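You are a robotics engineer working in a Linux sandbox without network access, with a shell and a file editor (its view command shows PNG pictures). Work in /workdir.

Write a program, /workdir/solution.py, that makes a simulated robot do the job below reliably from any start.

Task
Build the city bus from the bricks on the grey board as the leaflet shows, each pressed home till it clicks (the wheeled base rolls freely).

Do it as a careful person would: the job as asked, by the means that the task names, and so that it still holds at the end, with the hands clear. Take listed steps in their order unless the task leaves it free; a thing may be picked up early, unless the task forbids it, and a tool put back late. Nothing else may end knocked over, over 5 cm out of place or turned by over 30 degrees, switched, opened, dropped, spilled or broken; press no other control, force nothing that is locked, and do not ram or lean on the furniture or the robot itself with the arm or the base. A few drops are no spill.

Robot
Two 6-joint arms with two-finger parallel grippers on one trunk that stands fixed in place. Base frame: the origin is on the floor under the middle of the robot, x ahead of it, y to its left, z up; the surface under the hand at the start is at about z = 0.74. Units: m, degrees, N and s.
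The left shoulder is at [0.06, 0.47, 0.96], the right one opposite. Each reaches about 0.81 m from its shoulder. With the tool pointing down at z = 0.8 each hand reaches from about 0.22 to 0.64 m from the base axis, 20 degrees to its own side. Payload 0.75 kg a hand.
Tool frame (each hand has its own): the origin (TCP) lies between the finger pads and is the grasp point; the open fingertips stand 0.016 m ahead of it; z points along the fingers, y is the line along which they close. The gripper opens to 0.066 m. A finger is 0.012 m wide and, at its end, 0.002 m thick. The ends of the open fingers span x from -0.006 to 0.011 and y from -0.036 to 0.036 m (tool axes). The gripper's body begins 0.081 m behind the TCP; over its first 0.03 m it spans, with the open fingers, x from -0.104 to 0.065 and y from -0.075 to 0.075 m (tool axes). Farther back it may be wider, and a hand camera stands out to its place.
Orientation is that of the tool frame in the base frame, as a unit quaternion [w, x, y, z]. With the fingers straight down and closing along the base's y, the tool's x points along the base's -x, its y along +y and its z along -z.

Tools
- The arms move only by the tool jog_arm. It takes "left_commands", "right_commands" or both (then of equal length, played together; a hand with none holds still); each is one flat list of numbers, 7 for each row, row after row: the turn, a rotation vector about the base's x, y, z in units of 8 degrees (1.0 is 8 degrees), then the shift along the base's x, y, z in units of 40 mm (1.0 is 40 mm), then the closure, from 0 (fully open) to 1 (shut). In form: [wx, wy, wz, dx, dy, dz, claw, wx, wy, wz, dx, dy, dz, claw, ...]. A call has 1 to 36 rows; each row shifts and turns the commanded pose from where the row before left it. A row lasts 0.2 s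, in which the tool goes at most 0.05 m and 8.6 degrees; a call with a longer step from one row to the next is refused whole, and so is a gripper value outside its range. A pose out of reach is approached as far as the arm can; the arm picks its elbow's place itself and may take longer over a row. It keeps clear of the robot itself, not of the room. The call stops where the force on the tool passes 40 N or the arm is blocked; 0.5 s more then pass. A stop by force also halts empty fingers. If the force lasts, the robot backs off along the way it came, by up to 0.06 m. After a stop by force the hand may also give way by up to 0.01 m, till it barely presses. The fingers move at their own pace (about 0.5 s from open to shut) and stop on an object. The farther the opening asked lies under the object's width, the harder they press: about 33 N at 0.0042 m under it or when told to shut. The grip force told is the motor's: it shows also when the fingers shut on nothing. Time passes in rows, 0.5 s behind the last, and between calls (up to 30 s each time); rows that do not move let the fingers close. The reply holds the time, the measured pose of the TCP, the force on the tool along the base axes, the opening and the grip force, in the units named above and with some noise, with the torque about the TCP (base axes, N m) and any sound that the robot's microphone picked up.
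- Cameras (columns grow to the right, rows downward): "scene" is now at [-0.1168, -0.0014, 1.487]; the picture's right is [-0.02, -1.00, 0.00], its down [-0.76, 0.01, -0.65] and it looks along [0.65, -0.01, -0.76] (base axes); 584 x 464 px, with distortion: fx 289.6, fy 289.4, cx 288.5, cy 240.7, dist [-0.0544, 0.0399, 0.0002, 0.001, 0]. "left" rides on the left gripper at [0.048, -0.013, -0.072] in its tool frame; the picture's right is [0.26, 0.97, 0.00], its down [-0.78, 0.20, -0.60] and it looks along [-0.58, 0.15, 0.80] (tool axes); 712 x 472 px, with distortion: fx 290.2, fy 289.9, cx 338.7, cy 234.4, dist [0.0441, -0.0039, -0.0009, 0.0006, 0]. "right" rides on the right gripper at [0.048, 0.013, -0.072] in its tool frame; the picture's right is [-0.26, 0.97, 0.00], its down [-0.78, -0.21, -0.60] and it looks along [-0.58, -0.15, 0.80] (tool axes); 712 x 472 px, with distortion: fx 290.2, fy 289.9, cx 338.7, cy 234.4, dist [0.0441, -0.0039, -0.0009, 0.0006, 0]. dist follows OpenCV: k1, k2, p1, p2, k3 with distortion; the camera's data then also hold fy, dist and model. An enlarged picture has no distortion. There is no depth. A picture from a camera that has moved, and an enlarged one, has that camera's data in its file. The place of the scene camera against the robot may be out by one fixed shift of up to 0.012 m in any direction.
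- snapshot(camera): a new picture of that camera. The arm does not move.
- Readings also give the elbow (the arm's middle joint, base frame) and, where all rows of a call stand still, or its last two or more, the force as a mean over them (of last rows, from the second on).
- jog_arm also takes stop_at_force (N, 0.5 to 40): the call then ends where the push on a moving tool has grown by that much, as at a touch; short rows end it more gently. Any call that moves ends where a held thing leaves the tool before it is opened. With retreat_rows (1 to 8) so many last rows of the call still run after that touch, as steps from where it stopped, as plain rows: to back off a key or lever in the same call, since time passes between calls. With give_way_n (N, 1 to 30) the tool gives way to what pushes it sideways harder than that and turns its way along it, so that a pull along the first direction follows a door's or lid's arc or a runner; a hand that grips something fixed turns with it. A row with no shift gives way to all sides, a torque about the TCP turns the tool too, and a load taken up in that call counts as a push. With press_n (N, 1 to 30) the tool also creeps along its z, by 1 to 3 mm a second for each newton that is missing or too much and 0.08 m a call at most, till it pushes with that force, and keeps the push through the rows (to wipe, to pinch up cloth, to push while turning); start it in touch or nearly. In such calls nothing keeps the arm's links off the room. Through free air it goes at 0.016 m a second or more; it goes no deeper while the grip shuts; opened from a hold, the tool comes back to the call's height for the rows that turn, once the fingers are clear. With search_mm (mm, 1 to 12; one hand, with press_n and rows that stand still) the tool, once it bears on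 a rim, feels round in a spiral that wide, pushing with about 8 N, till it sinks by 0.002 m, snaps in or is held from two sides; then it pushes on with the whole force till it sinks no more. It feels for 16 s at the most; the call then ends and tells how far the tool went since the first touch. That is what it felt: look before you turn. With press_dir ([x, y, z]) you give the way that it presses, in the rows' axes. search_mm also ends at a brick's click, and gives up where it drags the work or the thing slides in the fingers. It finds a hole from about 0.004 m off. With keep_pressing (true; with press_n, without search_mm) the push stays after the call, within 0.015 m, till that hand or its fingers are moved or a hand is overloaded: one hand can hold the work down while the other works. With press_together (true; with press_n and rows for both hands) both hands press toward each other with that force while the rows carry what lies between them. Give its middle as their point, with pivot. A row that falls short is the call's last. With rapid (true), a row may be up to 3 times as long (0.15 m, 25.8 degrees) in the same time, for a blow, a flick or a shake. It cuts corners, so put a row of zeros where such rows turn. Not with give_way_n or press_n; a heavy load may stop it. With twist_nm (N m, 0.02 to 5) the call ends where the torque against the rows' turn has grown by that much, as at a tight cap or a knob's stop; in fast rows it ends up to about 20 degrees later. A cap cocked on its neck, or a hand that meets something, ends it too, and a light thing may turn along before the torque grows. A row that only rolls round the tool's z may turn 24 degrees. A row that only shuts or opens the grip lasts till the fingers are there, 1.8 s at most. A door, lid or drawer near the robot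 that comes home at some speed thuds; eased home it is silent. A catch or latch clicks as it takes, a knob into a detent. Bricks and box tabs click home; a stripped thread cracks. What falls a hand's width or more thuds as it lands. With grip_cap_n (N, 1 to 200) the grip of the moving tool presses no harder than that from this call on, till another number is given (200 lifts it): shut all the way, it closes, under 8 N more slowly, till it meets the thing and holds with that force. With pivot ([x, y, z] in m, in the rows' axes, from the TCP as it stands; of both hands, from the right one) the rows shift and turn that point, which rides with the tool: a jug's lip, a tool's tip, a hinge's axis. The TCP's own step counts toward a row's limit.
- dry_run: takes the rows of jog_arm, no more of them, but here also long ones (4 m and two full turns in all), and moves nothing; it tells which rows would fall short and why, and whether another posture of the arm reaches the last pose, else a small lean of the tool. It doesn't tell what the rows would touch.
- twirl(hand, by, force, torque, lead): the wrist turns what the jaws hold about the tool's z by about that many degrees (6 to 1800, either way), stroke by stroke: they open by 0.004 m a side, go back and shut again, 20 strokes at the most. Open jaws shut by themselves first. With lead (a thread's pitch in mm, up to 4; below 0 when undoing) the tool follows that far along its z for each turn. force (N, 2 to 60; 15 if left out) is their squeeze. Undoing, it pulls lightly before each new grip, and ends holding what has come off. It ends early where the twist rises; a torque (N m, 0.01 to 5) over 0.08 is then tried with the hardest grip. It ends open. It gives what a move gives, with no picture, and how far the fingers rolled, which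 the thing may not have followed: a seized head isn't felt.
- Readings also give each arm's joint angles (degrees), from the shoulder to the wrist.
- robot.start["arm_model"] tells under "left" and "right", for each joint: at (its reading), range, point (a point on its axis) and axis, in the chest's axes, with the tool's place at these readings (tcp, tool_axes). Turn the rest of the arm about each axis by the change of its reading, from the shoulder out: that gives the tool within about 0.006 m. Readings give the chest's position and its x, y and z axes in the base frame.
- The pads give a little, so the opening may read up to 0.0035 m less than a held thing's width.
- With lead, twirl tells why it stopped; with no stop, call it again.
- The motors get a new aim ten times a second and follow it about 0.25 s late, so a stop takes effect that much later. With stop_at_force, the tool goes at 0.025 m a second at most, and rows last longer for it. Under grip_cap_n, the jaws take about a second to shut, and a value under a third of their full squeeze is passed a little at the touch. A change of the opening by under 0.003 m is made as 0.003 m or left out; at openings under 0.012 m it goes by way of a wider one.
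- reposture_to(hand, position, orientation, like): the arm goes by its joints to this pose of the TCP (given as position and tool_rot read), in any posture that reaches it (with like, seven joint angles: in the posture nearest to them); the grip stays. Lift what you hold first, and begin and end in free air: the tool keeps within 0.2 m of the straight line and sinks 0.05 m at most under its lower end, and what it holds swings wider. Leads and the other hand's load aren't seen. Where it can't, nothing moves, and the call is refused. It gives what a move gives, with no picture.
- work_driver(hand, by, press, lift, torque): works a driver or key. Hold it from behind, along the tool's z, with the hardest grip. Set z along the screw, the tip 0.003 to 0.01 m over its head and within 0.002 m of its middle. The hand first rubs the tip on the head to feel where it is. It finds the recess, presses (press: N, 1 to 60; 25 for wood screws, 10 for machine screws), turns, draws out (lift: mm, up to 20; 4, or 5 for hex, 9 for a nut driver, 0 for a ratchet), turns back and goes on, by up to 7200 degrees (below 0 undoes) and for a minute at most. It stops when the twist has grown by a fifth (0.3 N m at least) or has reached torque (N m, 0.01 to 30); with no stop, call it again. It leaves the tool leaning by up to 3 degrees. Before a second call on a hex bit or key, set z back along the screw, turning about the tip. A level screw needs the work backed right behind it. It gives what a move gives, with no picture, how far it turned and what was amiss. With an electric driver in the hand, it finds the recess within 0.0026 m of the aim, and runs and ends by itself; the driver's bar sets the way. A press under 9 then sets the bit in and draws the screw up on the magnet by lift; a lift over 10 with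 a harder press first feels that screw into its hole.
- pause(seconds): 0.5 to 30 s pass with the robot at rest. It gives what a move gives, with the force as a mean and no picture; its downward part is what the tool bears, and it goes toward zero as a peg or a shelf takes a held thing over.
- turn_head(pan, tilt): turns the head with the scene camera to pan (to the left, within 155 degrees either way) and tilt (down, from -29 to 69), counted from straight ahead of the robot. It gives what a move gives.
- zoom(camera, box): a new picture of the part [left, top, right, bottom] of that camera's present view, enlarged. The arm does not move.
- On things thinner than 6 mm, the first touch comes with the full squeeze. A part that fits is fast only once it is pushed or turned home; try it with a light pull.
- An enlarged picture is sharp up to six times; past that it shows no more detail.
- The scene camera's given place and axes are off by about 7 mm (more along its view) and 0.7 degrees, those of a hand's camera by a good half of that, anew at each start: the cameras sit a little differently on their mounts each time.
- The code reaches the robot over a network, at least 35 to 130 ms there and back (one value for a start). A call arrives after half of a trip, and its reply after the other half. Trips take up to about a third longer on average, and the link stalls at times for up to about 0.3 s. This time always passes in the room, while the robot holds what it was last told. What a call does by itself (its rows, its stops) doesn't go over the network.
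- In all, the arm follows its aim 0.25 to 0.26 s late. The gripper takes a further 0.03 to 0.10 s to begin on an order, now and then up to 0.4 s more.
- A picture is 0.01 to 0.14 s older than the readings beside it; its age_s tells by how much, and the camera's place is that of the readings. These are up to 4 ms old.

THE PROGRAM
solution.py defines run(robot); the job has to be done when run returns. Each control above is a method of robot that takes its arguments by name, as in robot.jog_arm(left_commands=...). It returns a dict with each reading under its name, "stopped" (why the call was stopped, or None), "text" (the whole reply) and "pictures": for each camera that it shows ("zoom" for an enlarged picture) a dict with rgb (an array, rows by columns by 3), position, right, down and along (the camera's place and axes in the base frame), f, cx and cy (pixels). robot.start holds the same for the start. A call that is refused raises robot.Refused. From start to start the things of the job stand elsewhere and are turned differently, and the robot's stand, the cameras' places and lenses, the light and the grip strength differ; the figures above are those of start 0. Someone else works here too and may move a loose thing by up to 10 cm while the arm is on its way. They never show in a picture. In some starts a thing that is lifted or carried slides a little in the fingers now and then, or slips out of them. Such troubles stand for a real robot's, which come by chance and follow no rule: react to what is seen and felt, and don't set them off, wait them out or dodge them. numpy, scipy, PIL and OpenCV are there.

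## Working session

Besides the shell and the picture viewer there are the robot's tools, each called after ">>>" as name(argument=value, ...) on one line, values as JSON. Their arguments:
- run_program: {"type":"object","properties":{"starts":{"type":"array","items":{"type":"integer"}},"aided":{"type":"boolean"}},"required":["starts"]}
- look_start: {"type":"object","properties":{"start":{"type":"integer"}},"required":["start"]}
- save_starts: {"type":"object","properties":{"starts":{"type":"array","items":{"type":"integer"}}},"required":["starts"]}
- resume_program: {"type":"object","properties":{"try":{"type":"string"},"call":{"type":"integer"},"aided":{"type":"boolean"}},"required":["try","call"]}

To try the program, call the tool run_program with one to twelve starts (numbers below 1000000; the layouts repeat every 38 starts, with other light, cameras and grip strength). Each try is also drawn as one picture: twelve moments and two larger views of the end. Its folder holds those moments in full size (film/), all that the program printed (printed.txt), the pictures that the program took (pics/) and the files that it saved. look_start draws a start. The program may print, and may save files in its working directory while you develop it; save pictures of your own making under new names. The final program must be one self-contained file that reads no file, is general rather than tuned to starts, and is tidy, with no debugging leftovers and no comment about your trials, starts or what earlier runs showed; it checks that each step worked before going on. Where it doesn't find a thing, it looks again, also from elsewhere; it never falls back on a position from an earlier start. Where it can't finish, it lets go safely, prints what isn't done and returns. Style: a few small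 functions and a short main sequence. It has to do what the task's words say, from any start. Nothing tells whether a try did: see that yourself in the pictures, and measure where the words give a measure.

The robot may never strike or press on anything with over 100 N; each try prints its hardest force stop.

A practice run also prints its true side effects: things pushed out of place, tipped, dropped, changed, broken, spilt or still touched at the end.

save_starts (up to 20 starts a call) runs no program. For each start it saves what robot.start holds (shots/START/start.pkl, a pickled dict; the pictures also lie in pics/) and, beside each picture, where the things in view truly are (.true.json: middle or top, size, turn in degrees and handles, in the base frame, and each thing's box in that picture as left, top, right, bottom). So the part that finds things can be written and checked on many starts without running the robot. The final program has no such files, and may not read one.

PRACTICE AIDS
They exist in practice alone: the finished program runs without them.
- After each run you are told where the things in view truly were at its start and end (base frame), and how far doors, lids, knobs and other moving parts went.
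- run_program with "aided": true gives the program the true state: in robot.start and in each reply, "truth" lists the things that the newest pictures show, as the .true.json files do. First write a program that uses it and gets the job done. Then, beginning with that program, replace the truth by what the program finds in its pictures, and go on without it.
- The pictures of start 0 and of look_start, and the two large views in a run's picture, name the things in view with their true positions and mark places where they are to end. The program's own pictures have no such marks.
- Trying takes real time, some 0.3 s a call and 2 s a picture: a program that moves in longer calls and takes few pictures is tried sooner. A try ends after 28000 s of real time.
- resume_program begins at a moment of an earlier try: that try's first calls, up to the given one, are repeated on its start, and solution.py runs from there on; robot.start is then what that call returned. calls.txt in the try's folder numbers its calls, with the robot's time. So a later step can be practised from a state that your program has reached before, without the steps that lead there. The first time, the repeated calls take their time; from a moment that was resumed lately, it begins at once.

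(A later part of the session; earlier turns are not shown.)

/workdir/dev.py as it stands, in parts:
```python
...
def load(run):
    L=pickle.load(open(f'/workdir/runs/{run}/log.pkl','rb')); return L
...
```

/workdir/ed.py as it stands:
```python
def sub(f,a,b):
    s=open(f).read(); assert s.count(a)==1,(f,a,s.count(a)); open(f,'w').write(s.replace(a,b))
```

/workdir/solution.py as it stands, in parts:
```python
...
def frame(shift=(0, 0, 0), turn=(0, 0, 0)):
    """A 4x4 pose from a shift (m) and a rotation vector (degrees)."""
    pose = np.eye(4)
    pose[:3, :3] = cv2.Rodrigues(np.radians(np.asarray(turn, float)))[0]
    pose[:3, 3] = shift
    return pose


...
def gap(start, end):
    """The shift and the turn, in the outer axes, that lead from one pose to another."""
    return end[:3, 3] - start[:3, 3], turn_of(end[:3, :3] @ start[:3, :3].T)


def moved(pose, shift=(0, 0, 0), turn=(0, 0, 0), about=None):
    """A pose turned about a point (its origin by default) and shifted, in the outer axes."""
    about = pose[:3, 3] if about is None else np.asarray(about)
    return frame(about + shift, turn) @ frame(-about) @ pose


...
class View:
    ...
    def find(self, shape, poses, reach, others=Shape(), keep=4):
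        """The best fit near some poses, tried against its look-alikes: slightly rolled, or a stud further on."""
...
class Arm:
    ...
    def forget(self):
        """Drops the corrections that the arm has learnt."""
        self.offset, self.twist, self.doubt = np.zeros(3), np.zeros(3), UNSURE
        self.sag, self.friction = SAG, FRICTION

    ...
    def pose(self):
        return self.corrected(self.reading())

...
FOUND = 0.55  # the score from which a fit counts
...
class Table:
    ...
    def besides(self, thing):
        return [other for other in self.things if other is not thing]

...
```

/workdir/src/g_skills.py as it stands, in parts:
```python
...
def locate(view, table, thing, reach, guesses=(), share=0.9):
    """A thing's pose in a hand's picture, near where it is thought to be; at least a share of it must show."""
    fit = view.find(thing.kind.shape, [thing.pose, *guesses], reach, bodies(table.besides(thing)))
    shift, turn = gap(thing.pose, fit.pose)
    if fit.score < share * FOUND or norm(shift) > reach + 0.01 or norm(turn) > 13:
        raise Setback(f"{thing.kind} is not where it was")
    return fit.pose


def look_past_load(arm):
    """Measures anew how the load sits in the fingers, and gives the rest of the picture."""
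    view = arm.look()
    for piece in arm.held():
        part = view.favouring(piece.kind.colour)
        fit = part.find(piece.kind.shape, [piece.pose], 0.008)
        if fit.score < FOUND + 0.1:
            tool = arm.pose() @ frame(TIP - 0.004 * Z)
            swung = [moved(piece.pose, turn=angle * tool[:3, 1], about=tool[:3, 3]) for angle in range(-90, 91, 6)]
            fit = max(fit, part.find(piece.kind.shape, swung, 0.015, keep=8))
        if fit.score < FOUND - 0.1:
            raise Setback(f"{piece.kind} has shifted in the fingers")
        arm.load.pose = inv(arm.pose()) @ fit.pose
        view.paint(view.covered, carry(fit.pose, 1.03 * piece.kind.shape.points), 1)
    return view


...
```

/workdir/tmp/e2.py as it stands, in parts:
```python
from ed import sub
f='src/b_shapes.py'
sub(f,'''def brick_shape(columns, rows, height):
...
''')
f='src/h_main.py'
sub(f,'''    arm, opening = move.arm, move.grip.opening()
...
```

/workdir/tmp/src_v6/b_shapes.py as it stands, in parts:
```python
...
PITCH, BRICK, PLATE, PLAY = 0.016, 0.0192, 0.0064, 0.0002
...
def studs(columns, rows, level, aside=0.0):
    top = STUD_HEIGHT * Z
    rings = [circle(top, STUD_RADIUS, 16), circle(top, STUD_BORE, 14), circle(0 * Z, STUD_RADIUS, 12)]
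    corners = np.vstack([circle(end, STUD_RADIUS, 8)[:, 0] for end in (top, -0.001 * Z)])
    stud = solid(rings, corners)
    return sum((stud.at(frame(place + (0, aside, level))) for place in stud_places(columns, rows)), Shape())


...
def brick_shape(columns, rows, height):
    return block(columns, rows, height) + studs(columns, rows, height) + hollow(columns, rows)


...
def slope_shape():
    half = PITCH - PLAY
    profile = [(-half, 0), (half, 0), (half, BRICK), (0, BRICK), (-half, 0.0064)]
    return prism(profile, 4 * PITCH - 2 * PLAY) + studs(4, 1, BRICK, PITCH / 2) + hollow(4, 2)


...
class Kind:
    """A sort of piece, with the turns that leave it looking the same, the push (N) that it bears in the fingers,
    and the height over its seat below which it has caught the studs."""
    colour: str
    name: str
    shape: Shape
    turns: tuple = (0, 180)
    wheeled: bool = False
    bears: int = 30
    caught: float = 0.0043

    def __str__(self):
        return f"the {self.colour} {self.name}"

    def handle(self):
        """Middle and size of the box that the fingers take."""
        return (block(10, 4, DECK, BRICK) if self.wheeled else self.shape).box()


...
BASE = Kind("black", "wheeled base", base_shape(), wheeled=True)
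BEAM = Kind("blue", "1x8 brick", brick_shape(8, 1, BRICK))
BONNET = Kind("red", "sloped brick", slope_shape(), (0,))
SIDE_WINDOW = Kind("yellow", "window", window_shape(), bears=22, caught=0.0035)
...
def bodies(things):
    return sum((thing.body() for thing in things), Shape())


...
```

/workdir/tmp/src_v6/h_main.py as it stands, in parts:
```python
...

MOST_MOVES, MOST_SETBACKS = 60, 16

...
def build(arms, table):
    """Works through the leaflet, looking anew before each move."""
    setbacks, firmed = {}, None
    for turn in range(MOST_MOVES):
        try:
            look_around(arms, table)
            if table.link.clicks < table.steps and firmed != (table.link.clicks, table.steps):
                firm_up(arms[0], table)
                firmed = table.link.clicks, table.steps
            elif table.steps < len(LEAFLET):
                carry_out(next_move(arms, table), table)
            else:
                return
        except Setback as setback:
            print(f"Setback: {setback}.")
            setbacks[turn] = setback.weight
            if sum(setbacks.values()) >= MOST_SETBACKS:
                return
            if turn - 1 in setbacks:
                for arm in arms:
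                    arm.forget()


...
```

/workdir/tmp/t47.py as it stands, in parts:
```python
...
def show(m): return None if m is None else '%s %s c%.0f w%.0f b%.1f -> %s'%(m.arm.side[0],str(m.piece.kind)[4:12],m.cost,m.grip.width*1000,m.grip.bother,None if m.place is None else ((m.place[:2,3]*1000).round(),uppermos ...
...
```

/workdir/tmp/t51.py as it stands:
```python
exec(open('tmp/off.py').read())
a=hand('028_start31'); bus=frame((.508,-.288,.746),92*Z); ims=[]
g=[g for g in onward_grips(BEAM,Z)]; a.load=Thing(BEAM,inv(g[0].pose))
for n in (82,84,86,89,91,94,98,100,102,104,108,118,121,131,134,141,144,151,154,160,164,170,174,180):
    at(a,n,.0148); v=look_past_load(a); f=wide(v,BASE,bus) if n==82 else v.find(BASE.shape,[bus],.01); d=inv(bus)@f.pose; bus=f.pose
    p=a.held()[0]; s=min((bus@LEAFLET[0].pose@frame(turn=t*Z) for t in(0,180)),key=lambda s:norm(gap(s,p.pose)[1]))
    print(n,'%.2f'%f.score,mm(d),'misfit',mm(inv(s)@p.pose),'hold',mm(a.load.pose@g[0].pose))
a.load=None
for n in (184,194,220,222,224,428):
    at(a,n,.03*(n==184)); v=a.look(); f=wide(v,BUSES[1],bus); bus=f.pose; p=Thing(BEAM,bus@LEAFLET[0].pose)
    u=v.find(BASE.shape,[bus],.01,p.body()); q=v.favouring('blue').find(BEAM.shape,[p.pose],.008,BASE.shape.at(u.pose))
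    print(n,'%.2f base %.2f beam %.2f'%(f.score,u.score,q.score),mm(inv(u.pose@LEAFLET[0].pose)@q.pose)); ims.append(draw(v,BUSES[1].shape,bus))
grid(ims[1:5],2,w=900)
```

```bash
cd /workdir; python tmp/t51.py > tmp/t51_before.txt 2>&1; cat > tmp/e1.py <<'EOF'
from ed import sub
sub('src/b_shapes.py','''    """A sort of piece, with the turns that leave it looking the same, the push (N) that it bears in the fingers,
    and the height over its seat below which it has caught the studs."""''','''    """A sort of piece, with the turns that leave it looking the same, the push that it bears in the fingers, how far
    it can roll between their pads, and the height over its seat below which it has caught the studs."""''')
sub('src/b_shapes.py','''    bears: int = 30
''','''    bears: int = 30
    wobble: float = 3.0
''')
sub('src/b_shapes.py','brick_shape(8, 1, BRICK))','brick_shape(8, 1, BRICK), wobble=0.6)')
sub('src/b_shapes.py','slope_shape(), (0,))','slope_shape(), (0,), wobble=1.2)')
sub('src/g_skills.py','''def look_past_load(arm):''','''def squared(kind, hold):
    """A piece's pose in the tool's frame, less any slight roll that the flat pads rule out but the picture cannot."""
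    closing, top = hold[1, :3], kind.shape.points[:, 2].max() * Z
    roll = np.degrees(closing[2])
    excess = (roll - np.clip(roll, -kind.wobble, kind.wobble)) * (abs(roll) < 9)
    return hold @ moved(frame(), turn=excess * np.cross(closing, Z), about=top)


def look_past_load(arm):''')
sub('src/g_skills.py','arm.load.pose = inv(arm.pose()) @ fit.pose','arm.load.pose = squared(piece.kind, inv(arm.pose()) @ fit.pose)')
sub('src/g_skills.py','''at least a share of it must show."""
    fit = view.find(thing.kind.shape, [thing.pose, *guesses], reach, bodies(table.besides(thing)))
    shift, turn = gap(thing.pose, fit.pose)
    if fit.score < share * FOUND or''','''at least a share of it must show, and a
    smaller one of a bus with a loose piece."""
    fit = view.find(thing.kind.shape, [thing.pose, *guesses], reach, bodies(table.besides(thing)))
    shift, turn = gap(thing.pose, fit.pose)
    if thing.kind.wheeled and table.link.clicks < table.steps:
        share = min(share, 0.7)
    if fit.score < share * FOUND or''')
sub('src/h_main.py','MOST_MOVES, MOST_SETBACKS = 60, 16','MOST_MOVES = 80\nMOST_SETBACKS = 16  # from one click to the next')
sub('src/h_main.py','setbacks, firmed = {}, None','setbacks, firmed, failed = Counter(), None, None')
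sub('src/h_main.py','''            setbacks[turn] = setback.weight
            if sum(setbacks.values()) >= MOST_SETBACKS:
                return
            if turn - 1 in setbacks:
                for arm in arms:
                    arm.forget()
''','''            setbacks[table.link.clicks] += setback.weight
            if setbacks[table.link.clicks] >= MOST_SETBACKS:
                return
            if failed == turn - 1:
                for arm in arms:
                    arm.forget()
            failed = turn
''')
EOF
PYTHONPATH=. python tmp/e1.py; ./mk.sh; awk 'length>120' solution.py; python tmp/t51.py > tmp/t51_after.txt 2>&1; cat tmp/t51_before.txt; echo; cat tmp/t51_after.txt
```

```text
1576 solution.py
82 0.60 [ 5.7 -4.4  3. ][ 1.  -3.7 -4.1] misfit [51.3 -0.2 47.2][ 3.  -0.8 -0.9] hold [-0.7 -0.1  1.1][-0.3 -0.7 -0.1]
84 0.66 [-4.   2.8 -2.9][ 0.2  0.  -0.1] misfit [-1.3 -0.2  8.1][ 4.8 -1.1  0. ] hold [-0.6  0.   0.7][ 2.8 -0.2  0.2]
86 0.66 [1.5 0.1 0.8][ 0.3 -0.1  0.2] misfit [ 1.4 -0.   9.2][ 1.3  0.  -0.2] hold [-0.7  0.1  0.9][ 3.9 -0.4  0.2]
89 0.66 [ 0.5 -0.1  0.2][ 0. -0.  0.] misfit [ 0.5  0.4 11.4][ 1.8  0.1 -0. ] hold [-0.7  0.3  0.9][ 5.9 -0.4  0.2]
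91 0.65 [ 0.4 -0.1 -0.2][-0. -0.  0.] misfit [ 0.3 -0.5 11.7][-1.5 -0.2  0.1] hold [-0.7  0.1  0.9][ 4.3 -0.4  0.1]
94 0.65 [-1.1 -0.4 -0.1][-0.1  0.1 -0.1] misfit [-1.3 -0.6  4.6][-0.4 -0.1 -0. ] hold [-0.7  0.1  0.9][ 4.  -0.1  0.2]
98 0.65 [-0.2  0.4  0.5][ 0. -0.  0.] misfit [-2.2 -1.3  9.4][-0.8  0.1 -0. ] hold [-0.8  0.1  0.9][ 3.8 -0.1  0.1]
100 0.61 [ 4.  -2.7  2.3][-0.6 -0.3  0.3] misfit [47.7 -2.5 50.5][-3.5  0.5 -0.3] hold [-0.8 -0.2  1.2][ 0.8 -0.4  0.2]
102 0.66 [-4.8  2.7 -2.6][ 0.6  0.4 -0.3] misfit [-2.5 -0.4 10.9][3.9 0.3 0.3] hold [-0.7  0.2  1. ][ 4.9 -0.2  0.1]
104 0.65 [1.  0.1 0.1][ 0.  -0.2  0.1] misfit [ 0.8 -0.4 12.6][-0.6 -0.5 -0. ] hold [-0.7  0.1  0.9][ 4.  -0.1  0.1]
108 0.67 [-0.1 -0.6 -0.1][-0.1  0.1 -0. ] misfit [0.6 0.8 4.5][ 1.7  0.  -0.2] hold [-0.7  0.3  0.9][5.6 0.1 0.1]
118 0.65 [0.4 0.5 0.2][ 0.  -0.1  0.1] misfit [ 1.2  0.2 11.6][ 0.9 -0.1 -0.3] hold [-0.8  0.2  0.9][5.3 0.1 0.1]
121 0.66 [ 0.6 -0.5 -0.1][ 0.   0.1 -0.2] misfit [0.4 0.  4.6][0.4 0.  0.1] hold [-0.8  0.2  0.9][5.3 0.3 0.2]
131 0.65 [0.5 0.3 0. ][-0.  -0.1  0.1] misfit [ 1.  -0.8 10.7][-0.5 -0.1 -0.2] hold [-0.8  0.   0.9][3.8 0.4 0.1]
134 0.66 [ 0.7 -0.2 -0.1][ 0.1  0.2 -0.1] misfit [-0.6  0.8  4.3][ 0.2  0.1 -0.4] hold [-0.9  0.1  1. ][5.  0.6 0.2]
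141 0.67 [-0.6 -0.3 -0.2][-0.  -0.1  0. ] misfit [-0.8  0.5  4.3][ 0.7  0.1 -0.4] hold [-1.   0.3  0.5][ 5.6  0.5 -0. ]
144 0.66 [0.9 0.3 0.4][ 0.  -0.  -0.1] misfit [-0.8 -0.1  9.8][ 0.2  0.  -0.1] hold [-0.9  0.3  0.2][ 5.3  0.6 -0.1]
151 0.67 [-0.1  0.3 -0.1][-0.1 -0.   0.1] misfit [-0.2  0.3 13.2][ 0.2 -0.1  0. ] hold [-0.9 -0.   1.6][3.5 0.8 0. ]
154 0.67 [ 0.9 -0.4 -0.3][ 0.   0.1 -0.2] misfit [-1.2  0.4  4.6][ 0.3 -0.2 -0.3] hold [-1.1 -0.   1.5][3.4 1.6 0.2]
160 0.65 [-1.  -0.4  0.1][ 0.1 -0.   0. ] misfit [-1.3  0.3  4.3][ 2.2 -0.2 -0.2] hold [-1.1  0.4  0.8][ 5.2  1.8 -0.1]
164 0.66 [0.5 0.7 0.3][ 0.1 -0.   0.1] misfit [-2.   0.3  8.8][ 2.3 -0.3 -0.4] hold [-1.1  0.4  0.6][ 5.4  1.7 -0.1]
170 0.66 [ 0.6 -0.2  0.2][-0.2 -0.  -0. ] misfit [ 0.2 -0.7 12.2][ 1.2  0.2 -0.3] hold [-1.2  0.3  0.7][ 5.2  1.7 -0.1]
174 0.68 [ 0.4 -0.3 -0. ][-0. -0.  0.] misfit [0.7 0.5 4.4][ 0.6 -0.  -0. ] hold [-1.2  0.3  0.7][ 5.3  2.  -0.2]
180 0.67 [-1.1  0.1 -0.4][0.  0.1 0. ] misfit [0.7 0.3 4.4][ 0.3 -0.1  0. ] hold [-1.2  0.4  0.2][ 5.1  2.  -0.2]
184 0.51 base 0.62 beam 0.70 [0.1 0.1 4.1][-14.6   0.1   0. ]
194 0.50 base 0.60 beam 0.69 [0.  0.7 4. ][-13.6  -0.1  -0.1]
220 0.52 base 0.59 beam 0.76 [ 0.3 -0.7  4.3][-14.7   0.3   0.1]
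222 0.48 base 0.63 beam 0.73 [-0.1  0.9  4. ][-13.9  -0.3  -0.3]
224 0.50 base 0.64 beam 0.71 [-0.2  0.9  4.1][-13.7  -0.3  -0.2]
428 0.49 base 0.65 beam 0.71 [-0.3  0.9  4.1][-13.7  -0.2  -0.1]

82 0.60 [ 5.7 -4.4  3. ][ 1.  -3.7 -4.1] misfit [51.3 -0.2 47.2][ 3.  -0.8 -0.9] hold [-0.7 -0.1  1.1][-0.3 -0.7 -0.1]
84 0.66 [-4.   2.8 -2.9][ 0.2  0.  -0.1] misfit [-1.3 -1.1  8.1][ 2.6 -1.1  0. ] hold [-0.6 -0.1  0.7][ 0.6 -0.2  0.2]
86 0.66 [1.5 0.1 0.8][ 0.3 -0.1  0.2] misfit [ 1.4 -1.3  9.2][-2.   0.  -0.2] hold [-0.7 -0.1  0.9][ 0.6 -0.3  0.2]
89 0.66 [ 0.5 -0.1  0.2][ 0.1 -0.   0. ] misfit [ 0.5 -1.8 11.5][-3.5  0.  -0. ] hold [-0.7  0.1  0.9][ 0.6 -0.3  0.2]
91 0.65 [ 0.4 -0.1 -0.2][-0. -0.  0.] misfit [ 0.3 -2.1 11.8][-5.2 -0.1  0.1] hold [-0.7  0.   0.9][ 0.6 -0.4  0.1]
94 0.65 [-1.1 -0.4 -0.1][-0.1  0.1 -0.1] misfit [-1.4 -2.1  4.6][-3.7  0.  -0. ] hold [-0.7  0.   0.9][ 0.6 -0.1  0.2]
98 0.65 [-0.2  0.4  0.5][ 0.1 -0.   0. ] misfit [-2.2 -2.7  9.4][-4.   0.1 -0. ] hold [-0.8  0.   1. ][ 0.6 -0.1  0.1]
100 0.61 [ 4.  -2.7  2.3][-0.6 -0.2  0.3] misfit [47.7 -2.7 50.5][-4.2  0.5 -0.3] hold [-0.8 -0.2  1.3][ 0.1 -0.4  0.2]
102 0.66 [-4.8  2.7 -2.6][ 0.6  0.4 -0.3] misfit [-2.5 -2.2 10.8][-0.4  0.3  0.3] hold [-0.7 -0.   0.9][ 0.6 -0.2  0.1]
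104 0.65 [1.  0.1 0.1][ 0.  -0.2  0.1] misfit [ 0.8 -1.8 12.7][-4.  -0.4 -0. ] hold [-0.8  0.   0.9][ 0.6 -0.1  0.1]
108 0.67 [-0.1 -0.6 -0.1][-0.1  0.1 -0. ] misfit [ 0.6 -1.2  4.5][-3.3  0.  -0.2] hold [-0.8  0.   0.9][0.6 0.1 0.1]
118 0.65 [0.4 0.5 0.2][ 0.  -0.1  0.1] misfit [ 1.2 -1.6 11.7][-3.7 -0.1 -0.3] hold [-0.8 -0.   0.9][0.6 0.1 0.1]
121 0.66 [ 0.6 -0.5 -0.1][ 0.   0.1 -0.2] misfit [ 0.4 -1.9  4.7][-4.3 -0.   0.1] hold [-0.8 -0.   0.9][0.6 0.3 0.2]
131 0.65 [0.5 0.3 0. ][-0.  -0.1  0.1] misfit [ 0.9 -2.1 10.7][-3.7 -0.  -0.2] hold [-0.8 -0.   0.9][0.6 0.3 0.1]
134 0.66 [ 0.7 -0.2 -0.1][ 0.1  0.2 -0.1] misfit [-0.6 -1.   4.4][-4.2  0.  -0.4] hold [-0.9 -0.1  0.9][0.6 0.6 0.2]
141 0.67 [-0.6 -0.3 -0.2][-0.1 -0.1  0.1] misfit [-0.8 -1.6  4.3][-4.2  0.1 -0.4] hold [-1.   0.2  0.5][ 0.6  0.5 -0. ]
144 0.66 [0.9 0.3 0.4][ 0.  -0.  -0.1] misfit [-0.8 -1.9  9.9][-4.4 -0.1 -0.1] hold [-0.9  0.1  0.2][ 0.6  0.7 -0.1]
151 0.67 [-0.1  0.3 -0.1][-0.1 -0.   0.1] misfit [-0.2 -0.8 13.2][-2.6 -0.1  0. ] hold [-0.9 -0.2  1.6][0.6 0.9 0.1]
154 0.67 [ 0.9 -0.4 -0.3][ 0.   0.1 -0.1] misfit [-1.2 -0.7  4.5][-2.5 -0.2 -0.3] hold [-1.1 -0.2  1.5][0.6 1.6 0.2]
160 0.65 [-1.  -0.4  0.1][ 0.1  0.  -0. ] misfit [-1.2 -1.5  4.3][-2.4 -0.2 -0.2] hold [-1.1  0.2  0.7][0.6 1.8 0. ]
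164 0.66 [0.5 0.7 0.3][ 0.1 -0.   0.1] misfit [-2.  -1.6  8.8][-2.4 -0.3 -0.4] hold [-1.1  0.2  0.6][ 0.6  1.7 -0. ]
170 0.65 [ 0.6 -0.2  0.2][-0.2 -0.  -0. ] misfit [ 0.3 -2.6 12.3][-3.4  0.1 -0.2] hold [-1.1  0.1  0.6][ 0.6  1.8 -0.1]
174 0.68 [ 0.3 -0.3  0. ][-0. -0.  0.] misfit [ 0.6 -1.5  4.4][-4.  0. -0.] hold [-1.2  0.2  0.7][ 0.7  1.9 -0.1]
180 0.67 [-1.1  0.1 -0.4][0.  0.1 0. ] misfit [ 0.7 -1.5  4.5][-4.1 -0.1  0. ] hold [-1.2  0.1  0.1][ 0.6  2.  -0.1]
184 0.51 base 0.62 beam 0.70 [0.1 0.1 4.1][-14.6   0.1   0. ]
194 0.50 base 0.60 beam 0.69 [0.  0.7 4. ][-13.6  -0.1  -0.1]
220 0.52 base 0.59 beam 0.76 [ 0.3 -0.7  4.3][-14.7   0.3   0.1]
222 0.48 base 0.63 beam 0.73 [-0.2  0.9  4. ][-13.9  -0.3  -0.3]
224 0.50 base 0.64 beam 0.71 [-0.2  0.9  4.1][-13.7  -0.3  -0.2]
428 0.49 base 0.65 beam 0.71 [-0.3  0.9  4.1][-13.7  -0.2  -0.1]
```

```bash
cd /workdir; cat src/f_plan.py
```

```text
# ---------------------------------------------------------------- planning

EXTRA_MOVE, HOPELESS = 7, 80  # costs, on the scale of an arm's strain
ELBOW_ROOM = 0.03  # to be kept free round the bus


@dataclass
class Grip:
    """In a piece's frame, the tool's pose and the side that it comes from; the width and depth that it takes,
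    and how awkward that is."""
    pose: np.ndarray
    side: np.ndarray
    width: float
    depth: float
    bother: float

    def opening(self):
        return min(OPEN, self.width + 0.014)


@dataclass(order=True)
class Move:
    """An arm takes a piece to a place on the board or, with none given, to its place on the bus."""
    cost: float
    arm: Arm = field(compare=False)
    piece: Thing = field(compare=False)
    grip: Grip = field(compare=False)
    place: np.ndarray = field(compare=False, default=None)


def facing(up):
    """The four quarter turns that bring z to a direction."""
    return [turn for turn in QUARTER_TURNS if turn[:3, 2] @ up > 0.5]


def grips(kind, up):
    """The ways to take a piece that lies with a given side up; a long upright one also with a sideways lean."""
    middle, size = kind.handle()
    for turn in facing(up):
        length, width, height = abs(size @ turn[:3, :3])
        leans = (-7, 0, 7) if kind.wheeled else (-16, -8, 0, 8, 16) if length * up[2] > OPEN else [0]
        for tilt, lean, shift in lattice(range(-50, 51, 10), leans, (-0.2, 0, 0.2) if length > 0.06 else [0]):
            depth = min(0.014, height - 0.0018 - 0.0001 * abs(tilt))
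            tips = frame(middle) @ turn @ frame((shift * length, 0, height / 2 - depth), lean * X)
            if width < OPEN:
                bother = abs(tilt) / 20 + abs(lean) * 0.7 + abs(shift) * 5 + 30 * (kind is BONNET and width < 0.06)
                yield Grip(tips @ frame(turn=tilt * Y) @ DOWN @ frame(-TIP), up, width, depth, bother)


def next_up(kind, up):
    """The side that a piece should have up after one more quarter turn towards standing upright."""
    if kind.handle()[1][0] > OPEN:
        return Z if up[2] > 0 or up[0] else X
    return Y if up[2] < 0 else Z


def onward_grips(kind, up):
    """The grips with which a piece can be tipped to its next side or, standing upright, pressed home."""
    if up[2] > 0:
        width = kind.handle()[1][0 if kind is BONNET else 1]
        return [grip for grip in grips(kind, up) if grip.bother == 0 and np.isclose(grip.width, width)]
    if up[2] < 0 and kind is BONNET:
        return [grip for grip in grips(kind, Y) if grip.bother < 1]
    return [grip for grip in grips(kind, up) if grip.pose[:3, 2] @ next_up(kind, up) < -0.6]


def standoff(tools):
    """Where the hand stands to look before it takes a piece."""
    return frame(0.035 * Z) @ tools @ frame(-0.05 * Z)


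def hand_points(width):
    """Points over the fingers, and just under the gripper's body and camera."""
    blades = [np.linspace(hull[:4], hull[4:], 7).reshape(-1, 3) for hull in finger_hulls(width + 0.001)[:2]]
    body = lattice(np.linspace(-0.104, 0.065, 6), np.linspace(-0.075, 0.075, 5), [-0.078])
    return np.vstack([*blades, body, lattice([0.065], (-0.03, 0, 0.03), [-0.06])])


def box_points(kind):
    middle, size = kind.shape.box()
    return middle + size * lattice(*(np.linspace(-0.5, 0.5, 2 + int(side / 0.02)) for side in size * (1, 1, 0)))


def gaps(kind, poses, things):
    """Seen from above, how near a piece at each of some poses comes to each of some things."""
    return clearances(poses, box_points(kind), [box_of(thing, Z) for thing in things])


def apart(piece, other):
    return gaps(piece.kind, piece.pose[None], [other]).item()


def obstacles(table, piece):
    """Boxes round the other things, the board, the table and the leaflet's side of it."""
    boxes = [(frame((0, 0, TABLE - 1)), 1), (table.board.pose @ frame(1.275 * X), 1), box_of(table.board)]
    for thing in table.besides(piece):
        if apart(piece, thing) < 0.012:
            boxes += [box_of(part) for part in parts(thing)]
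        else:
            boxes.append(box_of(thing, 0.012 if thing.kind.wheeled else 0.004))
    return boxes


def crowding(distances, scale):
    return 6 * np.exp(-np.maximum(distances / scale, -9)).sum(0)


def effort(arm, grip, poses, boxes):
    """How hard it is for an arm to hold a piece with a grip, for each of some poses of the piece."""
    tools = poses @ grip.pose
    cost = grip.bother + arm.strain(tools) + arm.strain(standoff(tools))
    within = cost < HOPELESS
    cost[within] += crowding(clearances(tools[within], hand_points(grip.opening()), boxes), 0.003)
    return cost


def takings(arms, table, piece, choice):
    """Each arm with each of some grips on a piece, the easiest first; one that has gone wrong counts as harder."""
    def cost(arm, grip):
        mishaps = [gap(tool, piece.pose @ grip.pose) for tool in arm.mishaps]
        alike = [norm(turn) < 25 for shift, turn in mishaps if norm(shift) < 0.06]
        return effort(arm, grip, piece.pose[None], boxes)[0] + 3 * len(alike) ** 2 + 4 * sum(alike) ** 2

    boxes = obstacles(table, piece) + [handle_of(part) for part in parts(piece)]
    return sorted(Move(cost(arm, grip), arm, piece, grip) for arm in arms for grip in choice)


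def seatings(arm, buses, step, tool):
    """Each way round that a piece can sit, with the strain of holding it there on buses at some poses."""
    for turn in step.kind.turns:
        seat = step.pose @ frame(turn=turn * Z)
        hand = seat @ tool
        if step.kind is not ROOF or abs(hand[1, 1]) > 0.7:
            blindness = 2 - 20 * norm((hand @ arm.mount)[:2, 3])
            yield arm.strain(buses @ hand) + arm.strain(frame(0.05 * Z) @ buses @ hand) + blindness, seat


def seating_strain(arm, buses, step, grip):
    return np.min([strain for strain, _ in seatings(arm, buses, step, grip.pose)], axis=0)


def overhang(table, kind, poses):
    """Grows as a piece at some poses nears the board's edge; the bare base needs room to roll."""
    inside = table.inside_board((poses[:, :3, :3] @ box_points(kind).T + poses[:, :3, 3:]).transpose(2, 0, 1))
    margin = 0.02 * (kind is BASE) if kind.wheeled else 0.008
    on, beside = (crowding(side.min(0, keepdims=True) - margin, 0.006) for side in (inside, -inside))
    return on if kind.wheeled else np.minimum(on, beside + 4)


def stance(kind, up):
    """A piece's pose when it is set down with a given side up. The sloped brick rests on its slant and not on its
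    studs; on its nose it is leant, as is a plate on its edge, to come down upright."""
    lean = 14 * np.cross(up, Z) if kind is ROOF else 39 * X * (kind is BONNET and up @ (Y - Z) > 0)
    pose = inv(frame(kind.shape.box()[0], lean) @ facing(up)[0])
    return moved(pose, -carry(pose, kind.shape.points)[:, 2].min() * Z)


def places(table, kind, up):
    """Poses all over the board, and just beside it, for a piece with a given side up."""
    spots = lattice(np.arange(-0.12, 0.13, 0.015), np.arange(-0.45, 0.46, 0.03), [0])
    spots[abs(spots[:, 1]) > BOARD.shape.box()[1][1] / 2, 2] -= BOARD_HEIGHT
    turns = [frame(turn=yaw * Z) for yaw in range(0, 360, 15)] @ stance(kind, up)
    return (np.array([table.board.pose @ frame(spot) for spot in spots])[:, None] @ turns).reshape(-1, 4, 4)


def hand_over(table):
    """The room, as large as the base, at the near edge of the board where both arms reach."""
    return Thing(BASE, frame((table.board.pose[0, 3] - 0.135, 0, TABLE), 90 * Z))


def site_costs(builder, table, poses):
    """How badly some poses suit the bus: it should stand across the builder's reach, away from the hand-over."""
    bus, outward = table.bus(), (poses[:, :3, 3] - builder.shoulder) * (1, 1, 0)
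    strains = [seating_strain(builder, poses, step, onward_grips(step.kind, Z)[0]) for step in LEAFLET[3:]]
    return (np.mean(strains, axis=0) + overhang(table, bus.kind, poses)
            + 25 * (unit(outward) * poses[:, :3, 0]).sum(1) ** 2 + 1500 * (norm(outward, axis=1) - 0.48) ** 2
            + crowding(np.maximum(gaps(bus.kind, poses, table.besides(bus)) - ELBOW_ROOM, 0), 0.015)
            + crowding(gaps(bus.kind, poses, [hand_over(table)]) - 2 * ELBOW_ROOM, 0.025))


def best_carry(arms, table, piece, choice, poses, costs):
    """The cheapest way to bring a piece, with one of some grips, to one of some poses."""
    boxes, good = obstacles(table, piece), costs < costs.min() + 25
    picks = takings(arms, table, piece, list(choice))[:40]
    for move in picks:
        totals = move.cost + costs[good] + effort(move.arm, move.grip, poses[good], boxes)
        move.cost, move.place = totals.min(), poses[good][totals.argmin()]
    return min(picks)


def detour(arms, table, piece, up, spared):
    """The best way to set a piece down with a given side up, well off some things, where it can be taken further."""
    kind, now = piece.kind, uppermost(piece.pose)
    poses = places(table, kind, up)
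    costs = (overhang(table, kind, poses) + crowding(gaps(kind, poses, table.besides(piece)) - 0.015, 0.01)
             + crowding(gaps(kind, poses, spared) - 1.3 * ELBOW_ROOM, 0.01))
    poses, costs = poses[costs < costs.min() + 15], costs[costs < costs.min() + 15]
    if kind.wheeled:
        costs += site_costs(arms[0], table, poses)
    else:
        costs += np.min([effort(arm, grip, poses, obstacles(table, piece)) + 2 * EXTRA_MOVE * arms.index(arm)
                         for arm in (arms[:1] if now[2] > 0 else arms) for grip in onward_grips(kind, up)], axis=0)
    choice = grips(kind, now) if up @ now else onward_grips(kind, now)
    return best_carry(arms, table, piece, choice, poses, costs + EXTRA_MOVE)


def advance(arms, table, piece):
    """The best way to get on with a piece: onto the bus, tipped over, or first to a handier place."""
    up, bus = uppermost(piece.pose), table.bus()
    shifted = detour(arms, table, piece, up, [bus])
    shifted.cost += EXTRA_MOVE * table.detours[table.steps, piece.kind] ** 2
    if up[2] <= 0:
        shifted.cost += 3 * EXTRA_MOVE
        return min(shifted, detour(arms, table, piece, next_up(piece.kind, up), [bus]))
    direct = takings(arms[:1], table, piece, onward_grips(piece.kind, up))
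    for move in direct:
        move.cost += seating_strain(move.arm, bus.pose, LEAFLET[table.steps], move.grip)
    return min(shifted, *direct)


def prepare_site(arms, table):
    """The moves, if any are needed, that make room at a good site for the bus and bring the bus there."""
    bus = table.bus()
    sites = np.concatenate([[bus.pose], places(table, bus.kind, Z)])
    costs = site_costs(arms[0], table, sites)
    costs[0] -= HOPELESS / 2 if table.steps or table.detours[0, BASE] else EXTRA_MOVE
    costs = 3 * (costs - costs.min())
    move = best_carry(arms, table, bus, grips(bus.kind, Z), sites, costs) if costs[0] else None
    site = Thing(BASE, move.place if move else bus.pose)
    crowd = [piece for piece in table.besides(bus) if apart(site, piece) < 0.8 * ELBOW_ROOM]
    for piece in crowd:
        if (move or not table.steps) and table.detours[table.steps, piece.kind] < 2:
            yield detour(arms, table, piece, uppermost(piece.pose), [site, hand_over(table)])
    if move:
        yield detour(arms, table, bus, Z, []) if crowd else move


def choices(arms, table, pieces):
    """Moves in the order of preference: take off what has fallen on the bus, ready the site, get on with a piece,
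    or clear away what hems it in. Once the bus has walls, the fingers no longer get at its base."""
    bus = table.bus()
    loose = table.besides(bus) + [bus] * (bus.kind in BUSES[:4])
    for piece in table.besides(bus):
        if piece.middle()[2] > TABLE + DECK and apart(piece, bus) < 0:
            yield detour(arms, table, piece, uppermost(piece.pose), [bus])
            return
    if bus in loose and table.detours[table.steps, bus.kind] < 2:
        yield from prepare_site(arms, table)
    for piece in pieces:
        yield advance(arms, table, piece)
    for piece, other in itertools.product(pieces, loose):
        if other is not piece and apart(piece, other) < ELBOW_ROOM:
            yield detour(arms, table, other, uppermost(other.pose), [piece] + [bus] * (other is not bus))


def next_move(arms, table):
    kind = LEAFLET[table.steps].kind
    pieces = [thing for thing in table.things if thing.kind is kind]
    if not pieces:
        raise Lost(kind)
    pieces.sort(key=lambda piece: norm(piece.middle() - arms[0].shoulder))
    tried = []
    for move in choices(arms, table, pieces):
        if move.cost < 1.2 * HOPELESS:
            return move
        tried.append(move)
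    if min(tried).cost > 12 * HOPELESS:
        raise Setback(f"neither hand gets at {kind}")
    return min(tried)
```

```bash
cd /workdir; cp solution.py tmp/final_v3.py; rm -rf tmp/src_v7; cp -r src tmp/src_v7
```

```text
(no output)
```

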